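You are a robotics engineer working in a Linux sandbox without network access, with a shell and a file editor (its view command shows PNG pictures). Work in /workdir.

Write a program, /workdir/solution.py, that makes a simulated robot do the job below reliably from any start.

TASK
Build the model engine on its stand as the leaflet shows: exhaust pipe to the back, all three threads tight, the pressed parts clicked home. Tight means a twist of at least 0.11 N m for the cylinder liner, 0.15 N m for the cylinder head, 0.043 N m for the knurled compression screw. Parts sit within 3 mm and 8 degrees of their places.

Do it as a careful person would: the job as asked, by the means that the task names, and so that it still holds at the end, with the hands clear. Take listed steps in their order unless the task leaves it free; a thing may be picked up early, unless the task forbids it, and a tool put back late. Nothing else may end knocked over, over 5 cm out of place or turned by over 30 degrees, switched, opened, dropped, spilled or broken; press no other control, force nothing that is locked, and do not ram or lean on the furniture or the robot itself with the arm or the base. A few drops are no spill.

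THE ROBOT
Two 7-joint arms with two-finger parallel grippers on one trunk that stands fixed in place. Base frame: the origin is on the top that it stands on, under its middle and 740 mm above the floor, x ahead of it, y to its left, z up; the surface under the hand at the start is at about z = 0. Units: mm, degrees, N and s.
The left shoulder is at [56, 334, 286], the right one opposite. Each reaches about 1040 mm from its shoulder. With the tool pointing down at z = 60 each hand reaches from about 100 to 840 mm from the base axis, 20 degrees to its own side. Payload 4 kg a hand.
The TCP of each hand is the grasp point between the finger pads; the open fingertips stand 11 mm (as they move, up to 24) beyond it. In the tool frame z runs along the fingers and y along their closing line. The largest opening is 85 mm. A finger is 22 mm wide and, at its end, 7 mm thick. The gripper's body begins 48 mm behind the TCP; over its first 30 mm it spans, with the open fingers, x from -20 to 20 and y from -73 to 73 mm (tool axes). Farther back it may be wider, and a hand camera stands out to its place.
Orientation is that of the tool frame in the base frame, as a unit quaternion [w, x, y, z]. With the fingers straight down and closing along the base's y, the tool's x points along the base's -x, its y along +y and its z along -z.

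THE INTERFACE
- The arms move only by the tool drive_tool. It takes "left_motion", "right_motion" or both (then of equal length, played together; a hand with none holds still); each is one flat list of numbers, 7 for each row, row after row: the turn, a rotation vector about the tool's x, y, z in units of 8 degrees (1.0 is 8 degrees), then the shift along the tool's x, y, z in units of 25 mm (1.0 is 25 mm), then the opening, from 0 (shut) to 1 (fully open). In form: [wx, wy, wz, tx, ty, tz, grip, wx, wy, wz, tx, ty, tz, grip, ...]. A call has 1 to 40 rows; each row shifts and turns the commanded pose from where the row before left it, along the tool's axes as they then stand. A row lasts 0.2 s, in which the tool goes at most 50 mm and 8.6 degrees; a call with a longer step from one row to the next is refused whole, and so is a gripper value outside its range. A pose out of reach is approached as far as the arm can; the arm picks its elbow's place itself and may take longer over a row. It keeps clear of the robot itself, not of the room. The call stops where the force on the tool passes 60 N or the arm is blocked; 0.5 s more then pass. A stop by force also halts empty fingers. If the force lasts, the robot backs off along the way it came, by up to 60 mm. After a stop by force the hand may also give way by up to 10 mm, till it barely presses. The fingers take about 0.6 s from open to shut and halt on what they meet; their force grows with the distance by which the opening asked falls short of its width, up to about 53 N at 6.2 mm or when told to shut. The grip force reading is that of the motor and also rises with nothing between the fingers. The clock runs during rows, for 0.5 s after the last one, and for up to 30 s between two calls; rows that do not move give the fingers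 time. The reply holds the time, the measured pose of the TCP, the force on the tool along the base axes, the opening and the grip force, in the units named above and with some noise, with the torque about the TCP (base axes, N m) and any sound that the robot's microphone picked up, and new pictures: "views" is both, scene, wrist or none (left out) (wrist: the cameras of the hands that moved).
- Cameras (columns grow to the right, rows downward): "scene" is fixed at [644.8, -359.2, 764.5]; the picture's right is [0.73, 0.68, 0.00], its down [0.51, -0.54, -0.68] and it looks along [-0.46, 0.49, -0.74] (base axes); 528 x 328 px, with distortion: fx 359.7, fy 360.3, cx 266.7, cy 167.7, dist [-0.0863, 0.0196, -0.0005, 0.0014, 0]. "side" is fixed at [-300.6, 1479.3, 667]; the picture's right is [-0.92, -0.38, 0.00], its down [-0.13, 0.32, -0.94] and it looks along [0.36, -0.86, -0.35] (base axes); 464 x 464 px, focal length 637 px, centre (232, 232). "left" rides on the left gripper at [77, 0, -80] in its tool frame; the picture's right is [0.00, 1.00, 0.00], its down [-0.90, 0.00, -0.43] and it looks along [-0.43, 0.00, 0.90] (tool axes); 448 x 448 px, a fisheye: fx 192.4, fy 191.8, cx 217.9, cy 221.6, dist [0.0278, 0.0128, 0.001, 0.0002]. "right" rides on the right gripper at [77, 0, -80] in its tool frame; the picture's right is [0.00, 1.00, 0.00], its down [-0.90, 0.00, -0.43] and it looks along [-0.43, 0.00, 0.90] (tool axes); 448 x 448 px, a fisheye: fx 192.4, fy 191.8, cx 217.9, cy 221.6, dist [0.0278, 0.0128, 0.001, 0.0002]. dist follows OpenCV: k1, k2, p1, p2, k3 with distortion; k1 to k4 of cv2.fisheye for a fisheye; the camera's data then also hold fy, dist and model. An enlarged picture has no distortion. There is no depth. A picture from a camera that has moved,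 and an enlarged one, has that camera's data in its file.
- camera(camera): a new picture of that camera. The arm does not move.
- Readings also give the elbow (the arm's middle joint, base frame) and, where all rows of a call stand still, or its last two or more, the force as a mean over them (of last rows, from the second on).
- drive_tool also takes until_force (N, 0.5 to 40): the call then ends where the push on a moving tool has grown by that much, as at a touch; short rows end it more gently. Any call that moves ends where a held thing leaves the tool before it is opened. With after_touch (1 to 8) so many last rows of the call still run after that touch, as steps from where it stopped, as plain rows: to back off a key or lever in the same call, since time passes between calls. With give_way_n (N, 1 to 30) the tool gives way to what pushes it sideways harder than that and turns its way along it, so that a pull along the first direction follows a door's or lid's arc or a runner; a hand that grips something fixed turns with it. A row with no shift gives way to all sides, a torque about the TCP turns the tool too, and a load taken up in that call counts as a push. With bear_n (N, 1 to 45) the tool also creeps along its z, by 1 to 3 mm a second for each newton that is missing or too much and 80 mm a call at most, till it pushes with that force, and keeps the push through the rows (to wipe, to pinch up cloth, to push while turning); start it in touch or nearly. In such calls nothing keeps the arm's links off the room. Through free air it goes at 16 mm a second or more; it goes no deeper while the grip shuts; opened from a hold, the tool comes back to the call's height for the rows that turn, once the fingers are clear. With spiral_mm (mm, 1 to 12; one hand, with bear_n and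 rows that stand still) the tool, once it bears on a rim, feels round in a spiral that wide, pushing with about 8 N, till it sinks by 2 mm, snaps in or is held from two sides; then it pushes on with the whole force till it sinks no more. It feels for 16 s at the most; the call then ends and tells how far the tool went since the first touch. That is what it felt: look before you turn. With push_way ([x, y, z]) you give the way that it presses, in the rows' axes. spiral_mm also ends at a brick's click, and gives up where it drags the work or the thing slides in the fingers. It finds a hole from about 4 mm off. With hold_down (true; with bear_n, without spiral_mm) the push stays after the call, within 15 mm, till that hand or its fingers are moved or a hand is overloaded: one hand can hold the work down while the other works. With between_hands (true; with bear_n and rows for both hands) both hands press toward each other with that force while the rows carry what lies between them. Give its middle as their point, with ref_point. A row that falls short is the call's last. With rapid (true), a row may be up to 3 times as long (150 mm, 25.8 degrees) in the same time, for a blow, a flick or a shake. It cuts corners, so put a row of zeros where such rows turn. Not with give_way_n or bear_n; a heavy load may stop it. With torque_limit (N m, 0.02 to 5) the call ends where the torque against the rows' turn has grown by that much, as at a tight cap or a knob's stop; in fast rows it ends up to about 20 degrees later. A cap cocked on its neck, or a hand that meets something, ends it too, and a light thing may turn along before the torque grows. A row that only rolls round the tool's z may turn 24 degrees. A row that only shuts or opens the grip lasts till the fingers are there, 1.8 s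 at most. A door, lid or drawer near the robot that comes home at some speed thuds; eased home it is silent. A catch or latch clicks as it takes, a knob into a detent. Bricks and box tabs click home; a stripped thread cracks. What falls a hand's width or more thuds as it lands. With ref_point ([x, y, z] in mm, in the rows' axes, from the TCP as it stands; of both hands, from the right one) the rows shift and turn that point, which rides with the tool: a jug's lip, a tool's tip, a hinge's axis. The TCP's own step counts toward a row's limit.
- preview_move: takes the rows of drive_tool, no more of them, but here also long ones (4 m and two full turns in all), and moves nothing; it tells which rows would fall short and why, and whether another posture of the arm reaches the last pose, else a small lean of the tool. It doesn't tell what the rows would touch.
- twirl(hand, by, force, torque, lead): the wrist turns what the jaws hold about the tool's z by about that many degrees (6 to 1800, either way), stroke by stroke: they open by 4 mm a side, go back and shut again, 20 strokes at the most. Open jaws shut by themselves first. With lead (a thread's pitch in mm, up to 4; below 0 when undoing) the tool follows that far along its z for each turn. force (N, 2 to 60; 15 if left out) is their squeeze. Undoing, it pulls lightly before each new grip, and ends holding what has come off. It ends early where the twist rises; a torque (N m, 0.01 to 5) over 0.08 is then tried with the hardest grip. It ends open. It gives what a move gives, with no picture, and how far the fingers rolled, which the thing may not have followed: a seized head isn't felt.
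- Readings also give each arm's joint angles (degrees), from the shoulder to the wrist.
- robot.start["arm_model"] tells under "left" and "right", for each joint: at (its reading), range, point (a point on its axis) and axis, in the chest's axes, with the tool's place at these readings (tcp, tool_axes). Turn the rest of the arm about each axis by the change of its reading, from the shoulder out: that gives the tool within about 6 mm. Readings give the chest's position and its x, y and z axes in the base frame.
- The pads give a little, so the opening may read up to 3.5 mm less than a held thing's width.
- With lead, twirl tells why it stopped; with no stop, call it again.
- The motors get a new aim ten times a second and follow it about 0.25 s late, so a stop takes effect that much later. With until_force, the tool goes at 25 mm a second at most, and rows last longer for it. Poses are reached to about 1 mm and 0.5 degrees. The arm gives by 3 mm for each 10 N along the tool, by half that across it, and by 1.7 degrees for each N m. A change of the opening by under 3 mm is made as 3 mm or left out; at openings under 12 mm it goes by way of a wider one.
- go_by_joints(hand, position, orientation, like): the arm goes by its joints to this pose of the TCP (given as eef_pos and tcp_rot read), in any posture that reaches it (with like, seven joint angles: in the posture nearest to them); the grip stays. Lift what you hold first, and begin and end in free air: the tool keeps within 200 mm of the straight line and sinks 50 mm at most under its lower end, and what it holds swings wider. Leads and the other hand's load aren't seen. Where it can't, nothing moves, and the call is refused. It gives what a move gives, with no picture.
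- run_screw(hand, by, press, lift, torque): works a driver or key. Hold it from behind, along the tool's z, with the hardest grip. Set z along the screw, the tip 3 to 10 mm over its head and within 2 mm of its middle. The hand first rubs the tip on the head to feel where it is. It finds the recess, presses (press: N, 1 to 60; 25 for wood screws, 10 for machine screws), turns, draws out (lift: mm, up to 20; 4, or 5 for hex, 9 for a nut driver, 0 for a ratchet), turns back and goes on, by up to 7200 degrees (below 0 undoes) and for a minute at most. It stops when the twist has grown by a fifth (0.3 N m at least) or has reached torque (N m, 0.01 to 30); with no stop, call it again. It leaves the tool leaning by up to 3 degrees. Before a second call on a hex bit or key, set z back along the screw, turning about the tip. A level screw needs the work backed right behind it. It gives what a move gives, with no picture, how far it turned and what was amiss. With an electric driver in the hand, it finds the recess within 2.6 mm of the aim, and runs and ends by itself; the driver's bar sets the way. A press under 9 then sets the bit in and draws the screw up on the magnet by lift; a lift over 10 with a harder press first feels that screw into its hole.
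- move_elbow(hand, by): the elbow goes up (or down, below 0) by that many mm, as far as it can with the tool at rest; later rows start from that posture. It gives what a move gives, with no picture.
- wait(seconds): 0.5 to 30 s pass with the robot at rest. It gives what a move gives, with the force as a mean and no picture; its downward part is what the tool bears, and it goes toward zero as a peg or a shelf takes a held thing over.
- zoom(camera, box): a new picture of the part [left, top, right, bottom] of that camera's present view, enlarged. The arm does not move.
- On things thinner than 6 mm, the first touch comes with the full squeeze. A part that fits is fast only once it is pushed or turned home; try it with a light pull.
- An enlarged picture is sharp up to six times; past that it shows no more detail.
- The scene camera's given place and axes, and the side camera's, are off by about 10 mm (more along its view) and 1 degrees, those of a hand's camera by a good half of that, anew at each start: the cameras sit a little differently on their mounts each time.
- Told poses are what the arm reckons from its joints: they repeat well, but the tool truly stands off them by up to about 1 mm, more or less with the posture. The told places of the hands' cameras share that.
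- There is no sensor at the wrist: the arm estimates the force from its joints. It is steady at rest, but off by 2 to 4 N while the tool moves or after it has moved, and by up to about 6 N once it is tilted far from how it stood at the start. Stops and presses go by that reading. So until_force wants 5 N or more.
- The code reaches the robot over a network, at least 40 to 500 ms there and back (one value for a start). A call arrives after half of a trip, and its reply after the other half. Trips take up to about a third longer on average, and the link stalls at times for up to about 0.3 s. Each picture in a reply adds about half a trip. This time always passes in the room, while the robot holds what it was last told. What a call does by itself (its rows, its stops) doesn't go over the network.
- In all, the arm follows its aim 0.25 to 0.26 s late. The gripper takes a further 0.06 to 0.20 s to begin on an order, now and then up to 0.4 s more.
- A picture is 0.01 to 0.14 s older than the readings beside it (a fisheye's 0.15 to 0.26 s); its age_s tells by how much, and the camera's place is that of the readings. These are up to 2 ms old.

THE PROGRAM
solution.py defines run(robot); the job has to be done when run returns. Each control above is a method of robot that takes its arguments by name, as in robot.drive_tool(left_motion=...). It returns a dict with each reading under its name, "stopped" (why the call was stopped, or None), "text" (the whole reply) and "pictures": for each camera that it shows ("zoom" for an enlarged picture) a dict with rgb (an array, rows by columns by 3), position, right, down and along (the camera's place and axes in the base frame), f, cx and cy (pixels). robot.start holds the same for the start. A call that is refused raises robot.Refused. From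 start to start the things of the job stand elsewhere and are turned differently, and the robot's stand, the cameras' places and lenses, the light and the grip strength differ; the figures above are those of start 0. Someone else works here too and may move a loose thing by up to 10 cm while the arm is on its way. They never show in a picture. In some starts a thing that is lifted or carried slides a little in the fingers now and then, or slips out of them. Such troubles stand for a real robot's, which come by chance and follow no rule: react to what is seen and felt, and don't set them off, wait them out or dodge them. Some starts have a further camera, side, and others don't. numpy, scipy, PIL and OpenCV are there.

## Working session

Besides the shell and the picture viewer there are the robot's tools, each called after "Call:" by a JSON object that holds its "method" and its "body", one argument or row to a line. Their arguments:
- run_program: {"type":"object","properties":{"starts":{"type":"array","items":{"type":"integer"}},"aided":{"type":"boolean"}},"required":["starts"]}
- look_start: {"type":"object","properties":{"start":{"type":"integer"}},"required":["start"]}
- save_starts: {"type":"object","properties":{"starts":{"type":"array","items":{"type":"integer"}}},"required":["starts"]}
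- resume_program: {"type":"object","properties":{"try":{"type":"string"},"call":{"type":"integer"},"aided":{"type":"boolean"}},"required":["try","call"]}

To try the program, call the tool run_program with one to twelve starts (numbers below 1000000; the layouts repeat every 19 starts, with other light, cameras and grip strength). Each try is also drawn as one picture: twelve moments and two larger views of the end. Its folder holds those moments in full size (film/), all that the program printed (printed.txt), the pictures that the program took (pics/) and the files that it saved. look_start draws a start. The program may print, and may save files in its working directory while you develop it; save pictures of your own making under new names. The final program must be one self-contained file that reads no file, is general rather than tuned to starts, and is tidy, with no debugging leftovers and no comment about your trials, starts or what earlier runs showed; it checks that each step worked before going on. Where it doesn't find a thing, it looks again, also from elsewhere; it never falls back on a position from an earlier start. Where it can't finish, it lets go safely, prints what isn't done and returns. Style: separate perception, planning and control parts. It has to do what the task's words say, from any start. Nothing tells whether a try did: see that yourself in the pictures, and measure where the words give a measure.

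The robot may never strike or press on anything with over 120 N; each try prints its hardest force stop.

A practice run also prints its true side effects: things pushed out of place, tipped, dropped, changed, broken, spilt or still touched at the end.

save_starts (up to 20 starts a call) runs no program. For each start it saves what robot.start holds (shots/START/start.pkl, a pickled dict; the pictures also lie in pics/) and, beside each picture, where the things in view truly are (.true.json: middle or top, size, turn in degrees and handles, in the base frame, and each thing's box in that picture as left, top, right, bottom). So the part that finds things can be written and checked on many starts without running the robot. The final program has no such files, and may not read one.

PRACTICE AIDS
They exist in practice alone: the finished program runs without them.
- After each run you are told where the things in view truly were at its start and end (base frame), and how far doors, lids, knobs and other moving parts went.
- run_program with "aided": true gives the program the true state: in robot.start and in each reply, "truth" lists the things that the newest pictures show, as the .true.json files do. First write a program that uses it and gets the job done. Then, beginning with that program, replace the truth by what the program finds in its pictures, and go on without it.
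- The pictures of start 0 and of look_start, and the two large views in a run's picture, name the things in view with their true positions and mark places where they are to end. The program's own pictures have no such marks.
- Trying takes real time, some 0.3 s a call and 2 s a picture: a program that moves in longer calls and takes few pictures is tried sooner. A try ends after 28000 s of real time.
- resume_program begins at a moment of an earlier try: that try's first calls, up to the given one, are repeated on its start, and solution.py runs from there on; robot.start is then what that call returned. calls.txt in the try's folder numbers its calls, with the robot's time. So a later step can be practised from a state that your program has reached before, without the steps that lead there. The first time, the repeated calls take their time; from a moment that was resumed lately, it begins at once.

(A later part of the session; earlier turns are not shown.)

```bash
cd /workdir/dev; cat top.txt a_geom.py kin.py space.py view.py
```

```text
"""Builds the model engine on its stand, in the order of the leaflet.

Perception  The hands' cameras map the table from above by colour. Each part, and the stand, is then placed
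            exactly by fitting its outline to enlarged pictures; a held part is followed in the same way.
Planning    Grips, places to stand a part up at, and ways for the arms that keep clear of what was seen.
Control     Taking, seating, screwing and pressing. Each step is confirmed by feel, by ear and in new pictures;
            a part that has moved or slipped is sought again.
"""

import copy

import cv2
import numpy as np
from scipy.optimize import least_squares, linear_sum_assignment
from scipy.spatial.transform import Rotation

# ----------------------------------------------------------------------------
# Geometry (mm, degrees)
# ----------------------------------------------------------------------------

X, Y, Z = np.eye(3)
DOWN = np.diag([-1.0, 1.0, -1.0])
CLOCK_FACE = np.array([[np.cos(angle), np.sin(angle), 0] for angle in np.radians(np.arange(0, 360, 30))])


def unit(v):
    v = np.asarray(v, float)
    return v / np.maximum(np.linalg.norm(v, axis=-1, keepdims=True), 1e-12)


def turn(axis, degrees):
    return Rotation.from_rotvec(unit(axis) * np.radians(degrees)).as_matrix()


def from_rotvec(v):
    return Rotation.from_rotvec(v).as_matrix()


def to_rotvec(R):
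    return Rotation.from_matrix(R).as_rotvec()


def from_quat(q):
    return Rotation.from_quat([q[1], q[2], q[3], q[0]]).as_matrix()


def to_quat(R):
    x, y, z, w = Rotation.from_matrix(R).as_quat()
    return [float(w), float(x), float(y), float(z)]


def angle_between(a, b):
    return float(np.degrees(np.arccos(np.clip(unit(a) @ unit(b), -1, 1))))


def wrap(degrees, period=360.0):
    return (degrees + period / 2) % period - period / 2


def heading(v):
    return float(np.degrees(np.arctan2(v[1], v[0])))


def frame_about(axis):
    """A rotation whose z is the given axis."""
    z = unit(axis)
    x = unit(np.cross(Y if abs(z[1]) < 0.9 else X, z))
    return np.column_stack([x, np.cross(z, x), z])


def slanted(bearing, tilt):
    return turn(Z, bearing) @ turn(Y, tilt) @ Z


def tool_frame(yaw, pitch=0.0):
    """Fingers down; a positive pitch swings them toward the camera's side."""
    return turn(Z, yaw) @ turn(Y, pitch) @ DOWN


# ----------------------------------------------------------------------------
# The robot's build, and solids to keep clear of
# ----------------------------------------------------------------------------

class Chain:
    """Forward and inverse kinematics of one arm, for many postures at once."""

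    def __init__(self, start, hand):
        model = start["arm_model"][hand]
        axes = np.array(start["chest axes"], float).T
        origin = np.array(start["chest position"], float)
        self.at = np.array(model["at"], float)
        self.low, self.high = np.array(model["range"], float).T
        self.points = np.array(model["point"], float) @ axes.T + origin
        self.axes = unit(np.array(model["axis"], float) @ axes.T)
        self.tcp = axes @ np.array(model["tcp"], float) + origin
        self.rot = axes @ np.array(model["tool_axes"], float).T
        self.base = self.points[0]
        self.spin = np.sign(self.axes[0][2])
        tip = self.forward(np.array([[0.0, 30, 0, 90, 0, 60, 0]]))[0][0] - self.base
        self.zero_heading = heading(tip)

    def roll(self, q):
        """How far the last joint is turned the way that a screw tightens."""
        return q[..., 6] * np.sign(self.axes[6] @ self.rot[:, 2])

    def forward(self, q):
        n = len(q)
        R = np.tile(np.eye(3), (n, 1, 1))
        t = np.zeros((n, 3))
        points, axes = np.empty((n, 7, 3)), np.empty((n, 7, 3))
        for i in range(7):
            points[:, i] = R @ self.points[i] + t
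            axes[:, i] = R @ self.axes[i]
            R = R @ from_rotvec(np.radians(q[:, i:i + 1] - self.at[i]) * self.axes[i])
            t = points[:, i] - R @ self.points[i]
        return R @ self.tcp + t, R @ self.rot, points, axes

    def refine(self, p, R, q, rounds=8):
        """Newton steps on all joints but the third, which sets the elbow's swing."""
        q = q.copy()
        free = [0, 1, 3, 4, 5, 6]
        for _ in range(rounds):
            tcp, rot, points, axes = self.forward(q)
            error = np.hstack([(p - tcp) / 300, to_rotvec(R @ rot.transpose(0, 2, 1))])
            J = np.concatenate([np.cross(axes, tcp[:, None] - points) / 300, axes], axis=2)[:, free]
            normal = J @ J.transpose(0, 2, 1) + 1e-3 * np.eye(6)
            step = np.linalg.solve(normal, J @ error[:, :, None])[:, :, 0]
            step *= np.minimum(1, 0.6 / (np.abs(step).max(axis=1, keepdims=True) + 1e-9))
            q[:, free] += np.degrees(step)
        return q, np.linalg.norm(error, axis=1) < 0.01

    def inverse(self, p, R, swing=0.0):
        """Elbow-up postures for tool poses, and whether each was found."""
        n = len(p)
        wrist = p - R[:, :, 2] * np.linalg.norm(self.points[5] - self.tcp)
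        reach = wrist - [self.base[0], self.base[1], self.points[1][2]]
        upper = np.linalg.norm(self.points[3] - self.points[1])
        fore = np.linalg.norm(self.points[5] - self.points[3])
        d = np.clip(np.linalg.norm(reach, axis=1), 1.0, upper + fore - 5)
        inner = np.arccos(np.clip((upper ** 2 + fore ** 2 - d ** 2) / (2 * upper * fore), -1, 1))
        lift = np.arccos(np.clip((upper ** 2 + d ** 2 - fore ** 2) / (2 * upper * d), -1, 1))
        q = np.zeros((n, 7))
        q[:, 0] = wrap(self.spin * (np.degrees(np.arctan2(reach[:, 1], reach[:, 0])) - self.zero_heading))
        q[:, 1] = np.degrees(np.arctan2(np.hypot(reach[:, 0], reach[:, 1]), reach[:, 2]) - lift)
        q[:, 2] = swing
        q[:, 3] = 180 - np.degrees(inner)
        q[:, 5] = 1.0
        _, _, _, axes = self.forward(q)
        _, rot, _, _ = self.forward(q * [1, 1, 1, 1, 0, 0, 0])
        along = rot[:, :, 2]
        q[:, 5] = np.degrees(np.arccos(np.clip(np.sum(along * R[:, :, 2], axis=1), -1, 1)))
        hinge = unit(np.cross(along, R[:, :, 2]))
        q[:, 4] = signed_angle(axes[:, 5], hinge, axes[:, 4])
        _, rot, _, axes = self.forward(q)
        q[:, 6] = signed_angle(rot[:, :, 0], R[:, :, 0], axes[:, 6])
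        q, found = self.refine(p, R, q)
        return wrap(q), found


def signed_angle(a, b, about):
    return np.degrees(np.arctan2(np.sum(np.cross(a, b) * about, axis=-1), np.sum(a * b, axis=-1)))


CAMERA_AT = np.array([77.0, 0.0, -80.0])
CAMERA_AXES = np.array([[0, -0.9026, -0.4305], [1, 0, 0], [0, -0.4305, 0.9026]])
FULL_OPENING = 85.0


def fingertip(width):
    """How far the fingertips stand beyond the TCP at this opening."""
    return min(24.0, 11.0 + np.sqrt(57.2 ** 2 - (width / 2 - 4.9) ** 2) - 43.1)


def hand_spheres(width):
    """Rows of x, y, z, radius in the tool frame that cover the hand and its camera."""
    tip, half = fingertip(width), width / 2
    rows = []
    for side in (-1, 1):
        for z in np.arange(tip - 0.5, tip - 38, -6.0):
            back = 7.0 if z > tip - 5 else 12.5 + max(0, tip - z - 24) / 3
            rows += [(x, side * (half + y), z, 0.5) for x in (-10.5, -5, 0, 5, 10.5) for y in (0.5, back)]
        elbow = 62 + width * 0.02
        for x in (-6, 6):
            rows += [(x, side * (half + 9), tip - 43, 9), (x, side * (half + 21), tip - 43, 9)]
            for t in (0.0, 0.33, 0.66, 1.0):
                rows.append((x * 1.7, side * (half + 8 + t * (5 - half)), (tip - 47) * (1 - t) - 72 * t, 10))
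                rows.append((x, side * ((half + 22) * (1 - t) + (elbow - 7) * t), (tip - 45) * (1 - t) - 84 * t, 10))
    rows += [(x, y, -58, 10) for x in (-10, 10) for y in (-22, 0, 22)]
    rows += [(0, 0, -100, 39), (0, 0, -125, 46), (0, 0, -155, 47)]
    rows += [(x, y, z, 15) for x, z in ((55, -104), (78, -92), (85, -103)) for y in (-6, 6)]
    rows += [(58, y, z, 20) for y in (-28, 0, 28) for z in (-138, -158)]
    rows += [(x, y, z, 10) for x in (-40, -56) for y in (-14, 14) for z in (-84, -104)]
    return np.array(rows, float)


def arm_spheres(points):
    """Spheres along the upper arm, forearm and wrist, from joint points (..., 7, 3)."""
    t = np.linspace(0, 1, 7)[:, None]
    links = [points[..., None, a, :] * (1 - t) + points[..., None, b, :] * t for a, b in ((1, 3), (3, 5), (5, 6))]
    return np.concatenate(links, axis=-2)


ARM_RADIUS = 52.0


class Box:
    def __init__(self, centre, size, rot=None):
        self.centre, self.half = np.array(centre, float), np.array(size, float) / 2
        self.rot = np.eye(3) if rot is None else rot

    def distance(self, points):
        d = np.abs((points - self.centre) @ self.rot) - self.half
        return np.linalg.norm(np.maximum(d, 0), axis=-1) + np.minimum(d.max(axis=-1), 0)

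    def corners(self, margin=0.0):
        signs = np.array([[x, y, z] for x in (-1, 1) for y in (-1, 1) for z in (-1, 1)])
        return self.centre + (signs * (self.half + margin)) @ self.rot.T


class Cylinder:
    def __init__(self, start, end, radius):
        start, end = np.array(start, float), np.array(end, float)
        self.centre, self.axis = (start + end) / 2, unit(end - start)
        self.half, self.radius = np.linalg.norm(end - start) / 2, radius

    def distance(self, points):
        v = points - self.centre
        along = v @ self.axis
        a = np.abs(along) - self.half
        r = np.sqrt(np.maximum(np.sum(v * v, axis=-1) - along ** 2, 0)) - self.radius
        return np.hypot(np.maximum(a, 0), np.maximum(r, 0)) + np.minimum(np.maximum(a, r), 0)

    def corners(self, margin=0.0):
        around = CLOCK_FACE @ frame_about(self.axis).T
        ends = [self.centre + side * (self.half + margin) * self.axis for side in (-1, 1)]
        return np.vstack([end + (self.radius + margin) * around for end in ends])


def distance_to(solids, points):
    """The distance of each point from the nearest solid, as far as that is under 100 mm."""
    nearest = np.full(points.shape[:-1], 100.0)
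    low, high = points.reshape(-1, 3).min(axis=0), points.reshape(-1, 3).max(axis=0)
    for solid in solids:
        if solid.distance((low + high) / 2) < np.linalg.norm(high - low) / 2 + 100:
            nearest = np.minimum(nearest, solid.distance(points))
    return nearest


# ----------------------------------------------------------------------------
# Perception: pictures, edges and the fitting of shapes to them
# ----------------------------------------------------------------------------

class View:
    """An enlarged picture with its camera; the hand's mount correction is applied on use."""

    BINS = 8

    def __init__(self, picture, hand):
        self.rgb, self.hand = picture["rgb"], hand
        self.told_place = np.array(picture["position"], float)
        self.told_axes = np.column_stack([picture["right"], picture["down"], picture["along"]])
        self.f, self.centre = float(picture["f"]), np.array([picture["cx"], picture["cy"]], float) - 0.5
        self.size = np.array(self.rgb.shape[1::-1])
        self.blockers = self.near_things = hand.in_sight()
        self._gradient = self._edge_distance = None
        self._support = {}

    def camera(self):
        shift, spin = self.hand.mount
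        return self.told_place + self.told_axes @ shift, self.told_axes @ spin

    @property
    def place(self):
        return self.camera()[0]

    def project(self, points):
        place, axes = self.camera()
        v = (points - place) @ axes
        return v[..., :2] / np.maximum(v[..., 2:], 1.0) * self.f + self.centre

    def rays(self, pixels):
        flat = (np.asarray(pixels, float) - self.centre) / self.f
        return np.concatenate([flat, np.ones(flat.shape[:-1] + (1,))], axis=-1) @ self.camera()[1].T

    def on_plane(self, pixels, height):
        rays, place = self.rays(pixels), self.place
        return place + rays * ((height - place[2]) / np.minimum(rays[..., 2:], -1e-3))

    def scale(self, point):
        """Pixels for each millimetre at this point."""
        place, axes = self.camera()
        return self.f / max((point - place) @ axes[:, 2], 1.0)

    def inside(self, pixels, border=3):
        return ((pixels > border) & (pixels < self.size - 1 - border)).all(axis=-1)

    def gradient(self):
        """The colour gradient's structure tensor, as three planes."""
        if self._gradient is None:
            image = cv2.GaussianBlur(np.log(self.rgb.astype(np.float32) + 22), (0, 0), 1.1)
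            gx, gy = (cv2.Sobel(image, cv2.CV_32F, *order, scale=1 / 8) for order in ((1, 0), (0, 1)))
            self._gradient = np.dstack([(gx * gx).sum(2), (gx * gy).sum(2), (gy * gy).sum(2)])
        return self._gradient

    def edge_distance(self):
        """For faint and for clear edges of each direction, the distance to the nearest one in sixths of a pixel."""
        if self._edge_distance is None:
            xx, xy, yy = self.gradient().transpose(2, 0, 1)
            strength = np.sqrt((xx + yy + np.hypot(xx - yy, 2 * xy)) / 2)
            angle = 0.5 * np.arctan2(2 * xy, xx - yy)
            v, u = np.indices(strength.shape, dtype=np.float32)
            du, dv = np.cos(angle), np.sin(angle)
            ridge = np.ones(strength.shape, bool)
            for side in (-1, 1):
                ridge &= strength >= cv2.remap(strength, u + side * du, v + side * dv, cv2.INTER_LINEAR)
            floor = max(0.014, 3.2 * float(np.median(strength)))
            maps = np.empty((2, self.BINS) + strength.shape, np.uint8)
            for level, least in enumerate((floor, max(0.06, 2 * floor))):
                edges = ridge & (strength > least)
                _, labels, stats, _ = cv2.connectedComponentsWithStats(edges.astype(np.uint8))
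                edges &= stats[labels, cv2.CC_STAT_AREA] >= 8
                for b in range(self.BINS):
                    near = np.abs(wrap(np.degrees(angle) - b * 180 / self.BINS, 180)) < 21
                    distance = cv2.distanceTransform((~(edges & near)).astype(np.uint8), cv2.DIST_L2, 3)
                    maps[level, b] = np.minimum(distance, 42) * 6 + 0.5
            self._edge_distance = maps
        return self._edge_distance

    def trace(self, points, tangents):
        """Where edge points show: their pixels, their normals and which are in sight."""
        pixels = self.project(points)
        along = self.project(points + 0.1 * tangents) - pixels
        normals = unit(along[:, ::-1] * [1, -1])
        seen = self.inside(pixels)
        if self.blockers and seen.any():
            rays = self.place - points
            steps = points[:, None] + unit(rays)[:, None] * np.arange(2.0, 110, 2.5)[:, None]
            seen &= distance_to(self.blockers, steps).min(axis=1) > 0
        length = np.linalg.norm(along, axis=1) * 10 / self.scale(points.mean(axis=0))
        return pixels, normals, seen * length

    def lift(self, points, normals):
        """How far each edge point moves along its normal in the picture, for each millimetre in space."""
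        place, axes = self.camera()
        v = (points - place) @ axes
        inward = -np.sum(normals * v[:, :2], axis=1) / v[:, 2]
        return np.column_stack([normals, inward]) @ axes.T * (self.f / v[:, 2:])

    def support(self, pixels, normals, offsets, blur):
        """From 0 to 1, how well the picture bears out edges at these pixels, for each offset."""
        level = round(2 * np.log2(blur))
        if level not in self._support:
            nearness = np.exp(-0.5 * (np.arange(256) / 6 / 2 ** (level / 2)) ** 2)
            self._support[level] = sum((share * nearness).round().astype(np.uint8)[distance]
                                       for share, distance in zip((153, 102), self.edge_distance()))
        bins = np.round(np.arctan2(normals[:, 1], normals[:, 0]) / np.pi * self.BINS).astype(int) % self.BINS
        u, v = (np.clip(np.round(pixels[:, i]).astype(np.int32) + np.round(offsets[:, i:i + 1]).astype(np.int32),
                        0, self.size[i] - 1) for i in (0, 1))
        return self._support[level].take((bins * self.size[1] + v) * self.size[0] + u) * np.float32(1 / 255)

    def snap(self, pixels, normals, reach):
        """The likeliest edge along each normal: its pixel and a weight."""
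        offsets = np.arange(-np.ceil(2.5 * reach) - 1, np.ceil(2.5 * reach) + 1.1, 1.0)
        samples = (pixels[:, None] + normals[:, None] * offsets[:, None]).astype(np.float32)
        xx, xy, yy = cv2.remap(self.gradient(), samples, None, cv2.INTER_LINEAR).transpose(2, 0, 1)
        nx, ny = normals[:, :1], normals[:, 1:]
        across = np.maximum(xx * nx * nx + 2 * xy * nx * ny + yy * ny * ny, 0)
        g = np.sqrt(across)
        before, here, after = g[:, :-2], g[:, 1:-1], g[:, 2:]
        peak = (here >= before) & (here > after) & (across > 0.75 * (xx + yy))[:, 1:-1] & (here > 0.012)
        weight = here / (here + 0.06)
        best = np.argmax(peak * weight * np.exp(-0.5 * (offsets[1:-1] / reach) ** 2), axis=1)
        pick = np.arange(len(pixels)), best
        fine = 0.5 * (before[pick] - after[pick]) / np.minimum(before[pick] - 2 * here[pick] + after[pick], -1e-9)
        return pixels + normals * (offsets[1:-1][best] + np.clip(fine, -1, 1))[:, None], (peak * weight)[pick]


def fisheye_pixels(lens, rays):
    across = np.maximum(np.hypot(rays[:, 0], rays[:, 1]), 1e-9)
    theta = np.arctan2(across, rays[:, 2])
    bent = theta * (1 + sum(k * theta ** (2 * i + 2) for i, k in enumerate(lens["dist"][:4])))
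    return rays[:, :2] * (bent / across)[:, None] * [lens["f"], lens.get("fy", lens["f"])] + [lens["cx"], lens["cy"]]


def circle(radius, height, centre=(0.0, 0.0), spacing=1.2):
    angle = np.linspace(0, 2 * np.pi, max(12, int(2 * np.pi * radius / spacing)), endpoint=False)
    cos, sin, zero = np.cos(angle), np.sin(angle), np.zeros(len(angle))
    return np.column_stack([centre[0] + radius * cos, centre[1] + radius * sin, zero + height]), \
        np.column_stack([-sin, cos, zero])


def segment(a, b, spacing=1.2):
    a, b = np.array(a, float), np.array(b, float)
    count = max(1, int(round(np.linalg.norm(b - a) / spacing)))
    return a + (np.arange(count)[:, None] + 0.5) / count * (b - a), np.tile(unit(b - a), (count, 1))


def joined(pieces):
    return np.vstack([piece[0] for piece in pieces]), np.vstack([piece[1] for piece in pieces])
```

```bash
cd /workdir/dev; cat parts.py scene.py plan.py plan2.py
```

```text
# ----------------------------------------------------------------------------
# The kit: its parts, the stand and the leaflet's steps
# ----------------------------------------------------------------------------

class Part:
    """A part of the kit. The pads may hold it between the heights of the band; for fitting it, the fingertips
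    come down to the hold. Seen from above, its colours fill a spot: from an inner to an outer radius, ending
    before a third one, at a height. A part with no top and no foot is even."""

    def __init__(self, name, shape, width, band, hold, colours, spot, squeeze=7.0, even=False):
        self.name, self.shape, self.width, self.band, self.hold = name, shape, width, band, hold
        self.colours, self.spot, self.squeeze, self.even = colours, spot, squeeze, even


LINER = Part("cylinder liner", Shape([
    (10.3, 0, .7), (12.4, 0, 1), (12.4, 6, .3), (18.4, 6, .7), (18.4, 10.1, .7), (12.6, 10.1, .5), (12.6, 44.2, .7),
    (12.6, 51.8, 1), (11.1, 51.8, .5)]),
    25.2, (16, 50), 30, {"steel": 1}, (0, 13, 31, 22))
RING = Part("exhaust ring", Shape([
    (13.3, 1.1, .4), (14.1, 0, .7), (20.8, 0, 1), (20.8, 12, 1), (14.1, 12, .7), (13.3, 10.9, .4)], rod=(15, 46, 4.5, 6)),
    41.6, (0, 12), 3, {"steel": 1, "white": 1}, (14, 20, 24, 10), even=True)
JACKET = Part("finned jacket", Shape([
    (13.1, 1.1, .5), (14, 0, .7), (22, 0, 1), (22, 21.8, 1), (14, 21.8, .7), (13.1, 20.7, .5)]),
    44, (0, 22), 5, {"red": 1}, (0, 20, 28, 15), even=True)
PISTON = Part("contra piston", Shape([
    (0, 0, 0), (9.4, 0, .3), (10.5, .9, .7), (10.5, 14.1, .7), (9.6, 15.1, 1), (0, 15.1, 0)]),
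    21, (1, 14), 9, {"brass": 1}, (0, 8, 15, 12), even=True)
HEAD = Part("cylinder head", Shape([
    (3.4, 10, 0), (12.9, 10, 0), (12.9, 1, .5), (14, 0, .7), (20.9, 0, 1), (21, 20.2, .2), (20.7, 22.8, 1),
    (4.3, 22.8, .8), (3.4, 21.8, .8)]),
    42, (0, 23), 6, {"black": 1}, (0, 14, 28, 20))
SCREW = Part("compression screw", Shape([
    (0, 0, 0), (3, 0, .7), (3, 16, 0), (8.1, 16, .3), (8.1, 27.8, 1), (0, 27.8, 0)], rod=(-15, 15, 1.2, 23.8)),
    16.2, (16, 28), 18, {"steel": 0.7, "white": 0.7, "wood": 1.5}, (0, 11, 17, 19))
VENTURI = Part("venturi", Shape([
    (0, 0, 0), (4.1, 0, .5), (4.85, .6, .7), (4.85, 8, .5), (7.9, 8.1, 1), (7.9, 25.7, .7), (7.5, 25.9, .6),
    (4.4, 23.5, .6), (4.4, 15, 0), (0, 15, 0)]),
    15.8, (8, 26), 13, {"blue": 1}, (0, 7, 16, 11))
FILTER = Part("air filter", Shape([
    (0, 7, 0), (8.4, 7, .7), (8.4, .6, .4), (8.9, 0, .4), (11.9, 0, 1), (12, 6.8, 1), (12, 18.2, .4), (10, 22.1, 1),
    (0, 24, 0)]),
    24, (0, 18), 4, {"green": 1}, (0, 11, 19, 16), squeeze=5.0)
TANK = Part("fuel tank", Shape([
    (0, 0, 0), (19, 0, 0), (20, 1.1, 1), (20, 43.9, .3), (17.1, 48.8, .7), (8, 49.1, .3), (8, 58.1, .4), (7.2, 58.9, .5),
    (0, 58.9, 0)]),
    40, (1, 44), 24, {"white": 1}, (0, 17, 34, 40), squeeze=3.0)
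CAP = Part("tank cap", Shape([
    (0, 9, 0), (8.3, 9, .5), (8.3, .8, .5), (9.1, 0, .5), (11.2, 0, .4), (11.5, .7, .7), (11.5, 8.1, .6),
    (11.5, 13.1, .7), (10.6, 14.3, .7), (0, 14.3, 0)]),
    23, (0, 13), 3, {"yellow": 1}, (0, 9, 17, 12), squeeze=3.0)


class Stand:
    """The stand with the crankcase. Its centre is under the plate's middle, x leads to the back
    and y to the propeller shaft."""

    BORE, INTAKE, CRADLE = np.array([[0, 10.3, 68.4], [0, 58.3, 60.1], [0, -64.2, 26.2]])
    SIZE, PLATE = np.array([97.4, 196.8]), 12.6
    axis = Z

    def __init__(self, centre, yaw):
        self.centre, self.yaw, self.rot = np.array(centre, float), yaw, turn(Z, yaw)
        self.score = self.fit = 0.0

    def at(self, point):
        return self.centre + np.asarray(point, float) @ self.rot.T

    def moved(self, step):
        return Stand(self.centre + step[:3] * [1, 1, 0], self.yaw + np.degrees(step[5]))

    def edges(self, view=None, with_rod=False):
        corners = np.array([[-1, -1], [1, -1], [1, 1], [-1, 1], [-1, -1]]) * self.SIZE / 2
        lines = [segment([*a, self.PLATE], [*b, self.PLATE], 3.5) for a, b in zip(corners, corners[1:])]
        for (x, y, z), radii in ((self.BORE, (17.3, 13.9)), (self.INTAKE, (8.4, 5.6)), (self.CRADLE, (24.0, 20.5)),
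                                 (self.BORE + 18.5 * Z, (9.2,))):
            lines += [circle(radius, z, (x, y), 1.7) for radius in radii]
        for x, y, z in ((32.9, 25.1, 35.8), (32.2, 17.6, 39.6)):
            for side in (-1, 1):
                lines.append(segment([side * x, 10.4 - y, z], [side * x, 10.4 + y, z], 2))
                lines += [segment([side * x, 10.4 + end, z], [side * (x - 10), 10.4 + end, z], 1.4) for end in (-y, y)]
        points, tangents = joined(lines)
        return self.at(points), tangents @ self.rot.T, np.ones(len(points))

    def plate(self):
        return Box(self.at(self.PLATE / 2 * Z), [*(self.SIZE + 3), self.PLATE], self.rot)

    def solids(self):
        """What stands on the plate."""
        posts = [Cylinder(self.at(top * [1, 1, 0]), self.at(top), radius) for top, radius in
                 ((self.BORE, 19), (self.BORE + 20 * Z, 10), (self.INTAKE, 9), (self.CRADLE, 24.5))]
        shafts = [Cylinder(self.at(start), self.at(end), radius) for start, end, radius in (
            ([0, -16, 38], [0, 33, 38], 21), ([0, 33, 38], [0, 110, 38], 15), ([0, 58, 49], [46, 58, 49], 5))]
        return posts + shafts + [Box(self.at([0, 10, 21]), [68, 52, 42], self.rot)]


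class Step:
    """A step of the leaflet: a part, what it goes onto, and where its foot ends on the stand. The part meets
    its host at the entry and comes to lie at the rest, both over that end; then it is made fast."""

    def __init__(self, part, host, foot, entry, rest, fastening=None):
        self.part, self.host, self.foot = part, host, foot
        self.entry, self.rest, self.fastening = entry, rest, fastening
        self.seated_under = rest + min(3.0, (entry - rest) / 2)
        self.light_host = host in (VENTURI, TANK)

    def goal(self, stand, yaw=0.0, rise=0.0):
        shape = self.part.shape
        return Pose(shape, stand.at(self.foot + (rise + shape.length / 2) * Z), turn(Z, yaw))

    def goals(self, stand):
        """The poses in which the part may be let go; only the exhaust pipe has to point a certain way."""
        return [self.goal(stand, stand.yaw + yaw, self.rest) for yaw in ((0,) if self.part is RING else range(0, 360, 15))]

    def misfit(self, pose, stand):
        """How far a part is beside and over its end."""
        error = pose.centre - self.goal(stand).centre
        return np.linalg.norm(error[:2]), error[2]

    def is_seated(self, pose, stand):
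        beside, over = self.misfit(pose, stand)
        return beside < 4 + pose.tilt / 5 and -3 < over < self.seated_under and pose.tilt < 12

    def is_home(self, pose, stand):
        beside, over = self.misfit(pose, stand)
        aimed = self.part is not RING or abs(wrap(pose.yaw - stand.yaw)) < 8
        return beside < 3.3 and -3 < over < 4 and pose.tilt < 6 and aimed


STEPS = (
    Step(LINER, "stand", Stand.BORE - 6.2 * Z, 25.0, 3.0, "thread"),
    Step(RING, LINER, Stand.BORE + 3.8 * Z, 41.7, 0.0),
    Step(JACKET, LINER, Stand.BORE + 15.8 * Z, 29.7, 0.0),
    Step(PISTON, LINER, Stand.BORE + 37.6 * Z, 8.0, 1.5, "click"),
    Step(HEAD, LINER, Stand.BORE + 38.0 * Z, 7.6, 3.0, "thread"),
    Step(SCREW, HEAD, Stand.BORE + 52.8 * Z, 8.2, 3.0, "knurl"),
    Step(VENTURI, "stand", Stand.INTAKE - 8.0 * Z, 8.0, 1.6, "click"),
    Step(FILTER, VENTURI, Stand.INTAKE + 11.9 * Z, 6.0, 1.0, "click"),
    Step(TANK, "stand", Stand.CRADLE - 14.0 * Z, 14.0, 0.0),
    Step(CAP, TANK, Stand.CRADLE + 36.8 * Z, 8.0, 2.0, "click"),
)
KIT = [step.part for step in STEPS]


def step_of(part):
    return STEPS[KIT.index(part)]


def calibrate(hand, views, stand):
    """Finds the stand and the true seat of the hand's camera together, and returns the stand."""
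    def state(x):
        hand.mount = x[:3], from_rotvec(np.radians(x[3:6]))
        return Stand(stand.centre + [x[6], x[7], 0], stand.yaw + x[8])

    def errors(x):
        points = state(x).edges()[0]
        gaps = [np.sum((view.project(points) - found) * normals, axis=1) * weight
                for view, (found, normals, weight) in zip(views, matches)]
        return np.concatenate(gaps + [x * [.2, .2, .15, 2, 2, 2, .05, .05, .3]])

    x, offsets = np.zeros(9), square_grid(40, 2)
    for reach, sliding in ((2.5, True), (2.5, True), (2.5, False), (2, False), (1.5, False), (1.2, False)):
        points, tangents, _ = state(x).edges()
        matches = []
        for view in views:
            pixels, normals, seen = view.trace(points, tangents)
            if sliding:
                pixels = pixels + offsets[np.argmax(view.support(pixels, normals, offsets, 2.0) @ seen)]
            found, strength = view.snap(pixels, normals, reach)
            matches.append((found, normals, np.sqrt(strength) * (seen > 0)))
        x = least_squares(errors, x, loss="soft_l1" if sliding else "cauchy", f_scale=0.5 * reach, max_nfev=12).x
    return rate(state(x), views)


LAMP_AT, LAMP_SIZE = np.array([-25.0, 565.0, 220.0]), np.array([180.0, 200.0, 210.0])


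class Scene:
    """What is known of the table: fixed things, the stand, and where the parts are, exactly or roughly."""

    def __init__(self, start):
        self.trunk = [Cylinder([0, 0, 0], [0, 0, 65], 55), Box([-15, 0, 62], [180, 60, 125]),
                      Cylinder([0, 0, 100], [-200, 0, 1000], 22)]
        self.fixed = {"table": Box([300, 0, -50], [3000, 3000, 100]), "behind": Box([-450, 0, 500], [200, 3000, 1000]),
                      "unseen": Box([450, 0, 110], [600, 1400, 220])}
        for hand in ("left", "right"):
            base = Chain(start, hand).base * [1, 1, 0]
            self.fixed[hand] = Cylinder(base, base + 330 * Z, 55)
        self.stand = self.board = None
        self.poses, self.rough, self.mounted = {}, {}, set()
        self.clicks, self.blocked = 0, []

    def furnish(self, board):
        """Notes the board, the shelves around the table that it lies in the middle of, and the lamp that reaches over."""
        self.board = self.fixed["board"] = board
        middle = board.centre * [1, 1, 0]
        for name, way in (("ahead", X), ("left side", Y), ("right side", -Y)):
            self.fixed[name] = Box(middle + way * (np.append(TABLE_SIZE, 0) / 2 + 1000), [2000, 2000, 2000])
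        self.fixed["lamp"] = Box(middle + LAMP_AT, LAMP_SIZE)

    def listen(self, reply):
        """Counts the fits that were heard to click home, less those that came loose."""
        heard = str(reply.get("heard"))
        self.clicks += heard.count("snap") + heard.count("click") - heard.count("pop")

    def solids(self, without=()):
        solids = self.trunk + [solid for name, solid in self.fixed.items() if name not in without]
        return solids + self.things(without)

    def things(self, without=()):
        """The solids of the stand and of the parts."""
        solids = self.stand.solids() if self.stand and "stand" not in without else []
        solids += [self.stand.plate()] if solids and "plate" not in without else []
        for part in KIT:
            if part in self.poses and part not in without:
                solids += self.poses[part].solids()
            elif part in self.rough and part not in without:
                reach = part.shape.reach
                solids.append(Cylinder(self.rough[part] - reach * Z, self.rough[part] + min(reach, 30) * Z, reach + 2))
        return solids

    def screens(self):
        """The fixed things that hide the table's top."""
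        names = "left", "right", "leaflet", "lamp", "holder"
        return self.trunk + [self.fixed[name] for name in names if name in self.fixed]

    def place_of(self, part):
        return self.poses[part].centre if part in self.poses else self.rough.get(part)

    def forget(self, part):
        self.poses.pop(part, None)
        self.rough.pop(part, None)
        self.mounted.discard(part)

    def note_fall(self, part, pose):
        """A part that left the hand is to be sought on its seat if it was over that, or else right below."""
        step = step_of(part)
        if step.misfit(pose, self.stand)[0] < 12:
            self.poses[part] = step.goal(self.stand, pose.yaw, step.rest)
            self.mounted.add(part)
        else:
            self.rough[part] = np.append(pose.centre[:2], self.level_at(pose.centre) + part.shape.radius)

    def move_stand(self, stand):
        for part in self.mounted:
            on_stand = self.poses[part].seen_from(self.stand.centre, self.stand.rot)
            self.poses[part] = on_stand.carried(stand.centre, stand.rot)
        self.stand = stand

    def level_at(self, point):
        """The height of the top under a point."""
        tops = [box.centre[2] + box.half[2] for box in (self.board, self.stand.plate())
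                if box.distance(np.append(point[:2], box.centre[2])) < 0]
        return max(tops, default=0.0)

    def free_spots(self, part, near):
        """Places on the board with room around them, the handiest first."""
        board = self.board
        grid = square_grid(max(board.half), 15.0)
        grid = grid[(np.abs(grid) < board.half[:2] - 32).all(axis=1)]
        spots = board.centre + np.column_stack([grid, np.full(len(grid), board.half[2])]) @ board.rot.T
        room = distance_to(self.solids((part, "table", "board")), spots + 10 * Z)
        cost = np.linalg.norm(spots - near, axis=1) / 250 + 90 / room.clip(1, 85)
        for hand in ("left", "right"):
            cost += np.maximum(0, 290 - self.fixed[hand].distance(spots)) / 60
        chosen = []
        for i in np.argsort(cost):
            if room[i] > part.shape.reach + 8 and all(np.linalg.norm(spots[i] - spot) > 55 for spot in chosen):
                chosen.append(spots[i])
        return chosen


# ----------------------------------------------------------------------------
# Planning: postures, ways and places to look from
# ----------------------------------------------------------------------------

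TALLEST_PART = 72.0
PARKED = np.array([0.0, -28.0, 0.0, 62.0, 0.0, 95.0, 0.0])


class NoWay(Exception):
    """A step that cannot be done as things stand."""


class Lost(Exception):
    """A part is not where it was expected, or no longer in the hand."""


class Loose(Exception):
    """The part that the next one goes onto has left its own seat."""


def legs_of(stops):
    return [(u, v) for u, v in zip(stops, stops[1:]) if np.abs(u - v).max() > 0.01]


class Planner:
    """Finds postures and ways for one arm that keep clear of the scene and of the other arm at rest."""

    def __init__(self, name, chain, scene):
        self.name, self.chain, self.scene = name, chain, scene
        self.other, self.other_solids = None, []
        self.random = np.random.default_rng(0)

    def postures(self, p, R):
        """For each tool pose the best posture, and its cost (inf where there is none)."""
        best, best_cost = np.zeros((len(p), 7)), np.full(len(p), np.inf)
        for swing in (0.0, 30.0, -30.0):
            todo = np.flatnonzero(best_cost > 0.6)
            if not len(todo):
                break
            q, found = self.chain.inverse(p[todo], R[todo], swing)
            room = np.minimum(q - self.chain.low, self.chain.high - q)
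            cost = abs(swing) / 100 + np.sum(np.maximum(0, 1 - room / 20) ** 2, axis=1)
            cost += np.maximum(0, 1 - np.abs(q[:, 5]) / 30) ** 2 + np.maximum(0, 1 - q[:, 3] / 35) ** 2
            cost[~found | (room.min(axis=1) < 4)] = np.inf
            better = cost < best_cost[todo]
            best[todo[better]], best_cost[todo[better]] = q[better], cost[better]
        return best, best_cost

    def solids(self, without=()):
        return self.scene.solids(without) + self.other_solids

    def hand_room(self, p, R, spheres, without=()):
        """The least distance of the hand's spheres from the scene, for each tool pose."""
        points = np.einsum("nij,mj->nmi", R, spheres[:, :3]) + p[:, None]
        return (distance_to(self.solids(without), points) - spheres[:, 3]).min(axis=1)

    def link_rooms(self, q):
        """The least distance of the links from the scene, and that of the forearm from its own column."""
        links = arm_spheres(self.chain.forward(q)[2])[:, 2:]
        column = Cylinder(self.chain.base * [1, 1, 0], self.chain.points[1] + 50 * Z, 60)
        return [distance_to(self.solids((self.name,)), links).min(axis=1) - ARM_RADIUS,
                column.distance(links[:, 9:]).min(axis=1) - ARM_RADIUS]

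    def arm_room(self, q):
        return np.minimum(*self.link_rooms(q))

    def rooms(self, q, spheres):
        """The room of the hand, of the links, and over any part that was moved unseen, for each posture."""
        tcp, rot, _, _ = self.chain.forward(q)
        lowest = tcp[:, 2] + (rot[:, 2] @ spheres[:, :3].T - spheres[:, 3]).min(axis=1)
        return np.array([self.hand_room(tcp, rot, spheres), *self.link_rooms(q), lowest - TALLEST_PART])

    def room(self, q, spheres):
        return self.rooms(q, spheres).min(axis=0)

    def is_free(self, a, b, ends, spheres, margin):
        """Whether a straight leg between two postures keeps its distance.
        Near an end of the whole way that lacks that distance, it only has to gain it."""
        q = np.vstack([*ends, a + np.linspace(0, 1, 3 + int(np.abs(b - a).max() / 3))[:, None] * (b - a)])
        rooms, tcp = self.rooms(q, spheres), self.chain.forward(q)[0]
        need = np.full(rooms.shape, float(margin))
        for end in (0, 1):
            away = np.maximum(np.linalg.norm(tcp - tcp[end], axis=1), 2 * np.abs(q - q[end]).max(axis=1))
            need = np.minimum(need, rooms[:, end, None] + away / 10 - 3)
        return bool((rooms >= need).all())

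    def straightened(self, a, b, height):
        """Five postures from a to b with the tool on a straight line, at least so high; None for those out of reach."""
        t = np.linspace(0, 1, 5)[:, None]
        tcp, rot, _, _ = self.chain.forward(a + t * (b - a))
        line = np.maximum(tcp[0] + t * (tcp[-1] - tcp[0]), [-np.inf, -np.inf, height])
        q, found = self.chain.refine(line, rot, a + t * (b - a), 12)
        found &= ((q > self.chain.low + 2) & (q < self.chain.high - 2)).all(axis=1)
        return [posture if good else None for posture, good in zip(q, found)]

    def effort(self, legs):
        """Short, low ways with few stops take the least."""
        t = np.linspace(0, 1, 7)[:, None]
        tcp = self.chain.forward(np.vstack([u + t * (v - u) for u, v in legs]))[0]
        return np.linalg.norm(np.diff(tcp, axis=0), axis=1).sum() + tcp[:, 2].max() + 35 * len(legs)

    def route(self, a, b, spheres):
        """Postures to pass through on the way from a to b."""
        if np.abs(b - a).max() < 0.5:
            return []
        legs = self.plain_way(a, b, spheres) or self.explore(a, b, spheres)
        return [q for u, v in legs for q in self.subdivide(u, v)]

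    def plain_way(self, a, b, spheres):
        """The legs of a straight way, or of one that goes up and over; None if none of these is free."""
        options = [[]]
        for height in (0, 160, 210, 280, 360):
            up, first, middle, last, down = self.straightened(a, b, height)
            options += [[up], [middle], [down], [up, down], [up, middle, down], [up, first, middle, last, down]]
            options += [[up, np.array([via[0], 10, 0, 85, 0, 80, via[6]]), down] for via in (a, (a + b) / 2, b)]
        ways = sorted((legs_of([a, *stops, b]) for stops in options if all(q is not None for q in stops)), key=self.effort)
        return next((legs for margin in (20, 8) for legs in ways
                     if all(self.is_free(u, v, (a, b), spheres, margin) for u, v in legs)), None)

    def explore(self, a, b, spheres):
        """Grows a tree of free ways from either end until the two can be joined."""
        random, trees = self.random, [[[a]], [[b]]]
        log("explore", self.name, a, b)
        for attempt in range(1200):
            own, other = trees[attempt % 2], trees[1 - attempt % 2]
            aim = (a + b) / 2 + random.normal(0, 1, 7) * [30, 25, 25, 25, 60, 40, 60] - [0, 20, 0, 10, 0, 0, 0]
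            way = min(own, key=lambda way: np.linalg.norm(way[-1] - aim))
            q = np.clip(way[-1] + (aim - way[-1]) * random.uniform(0.15, 0.8), self.chain.low + 5, self.chain.high - 5)
            if self.is_free(way[-1], q, (a, b), spheres, 8):
                own.append(way + [q])
                rest = min(other, key=lambda way: np.linalg.norm(way[-1] - q))
                if self.is_free(q, rest[-1], (a, b), spheres, 8):
                    return legs_of((own[-1] + rest[::-1])[::1 - 2 * (attempt % 2)])
        raise NoWay("no free way for the arm")

    def subdivide(self, a, b):
        """Splits a leg until each piece keeps the tool near its straight line."""
        t = np.linspace(0, 1, 9)[:, None]
        tcp = self.chain.forward(a + t * (b - a))[0]
        stray = np.linalg.norm(tcp - (tcp[0] + t * (tcp[-1] - tcp[0])), axis=1).max()
        if stray < 70 and tcp[:, 2].min() > min(tcp[0, 2], tcp[-1, 2]) - 25:
            return [b]
        return self.subdivide(a, (a + b) / 2) + self.subdivide((a + b) / 2, b)


def choose_view(hand, target, radius, distance, toward, screens=()):
    """A posture that puts the hand's camera near the given direction from a target, looking at it past the fingers."""
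    planner, side = hand.planner, frame_about(toward)
    leans = [np.zeros(3)] + [side @ [np.cos(a), np.sin(a), 0] * 0.24 for a in np.radians([0, 90, 180, 270])]
    best_ray = turn(X, max(0.0, np.degrees(radius / distance) - 8)) @ Z
    poses, costs = [], []
    for lean in leans:
        for reach in (distance, distance + 55):
            place = target + unit(unit(toward) + lean) * reach
            sight = target + np.linspace(0.2, 1, 25)[:, None] * (place - target)
            for yaw in range(0, 360, 30) if distance_to(screens, sight).min() > 8 else ():
                for pitch in (-20, -5, 10, 25):
                    R = tool_frame(yaw, pitch)
                    ray = unit((target - place) @ R @ CAMERA_AXES)
                    if angle_between(ray, Z) < 46 - np.degrees(radius / distance) and ray[1] < best_ray[1] + 0.06:
                        poses.append((place - R @ CAMERA_AT, R))
                        costs.append(np.linalg.norm(lean) * 3 + (reach - distance) / 90 + angle_between(ray, best_ray) / 90)
    if not poses:
        return None
    p, R = np.array([pose[0] for pose in poses]), np.array([pose[1] for pose in poses])
    q, cost = planner.postures(p, R)
    cost += np.array(costs) + np.abs(q - hand.q).max(axis=1) / 200
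    order = [i for i in np.argsort(cost) if np.isfinite(cost[i])]
    for first in range(0, len(order), 12):
        batch = order[first:first + 12]
        free = planner.room(q[batch], hand.spheres()) > 15
        if free.any():
            return q[batch[int(np.argmax(free))]]
    return None


def calibration_postures(hand, stand):
    """Postures that show the stand in different parts of the picture, with the hand turned differently."""
    side, postures = np.sign(hand.chain.base[1]), []
    for yaw, pitch, place in ((180, 10, (-60, -20, 250)), (90 * side, 10, (0, 0, 200)), (20 * side, 25, (75, -20, 260)),
                              (20 * side, 25, (-75, -20, 260)), (30 * side, -20, (0, 0, 230)),
                              (-70 * side, 5, (0, -40, 210))):
        R = np.array([tool_frame(yaw + extra, pitch) for extra in (0, 25, -25, 50, -50)])
        q, cost = hand.planner.postures(stand.at([0, 0, 45]) - R @ (CAMERA_AT + CAMERA_AXES @ place), R)
        postures += list(q[np.isfinite(cost) & (hand.planner.room(q, hand.spheres()) > 20)][:1])
    return postures
```

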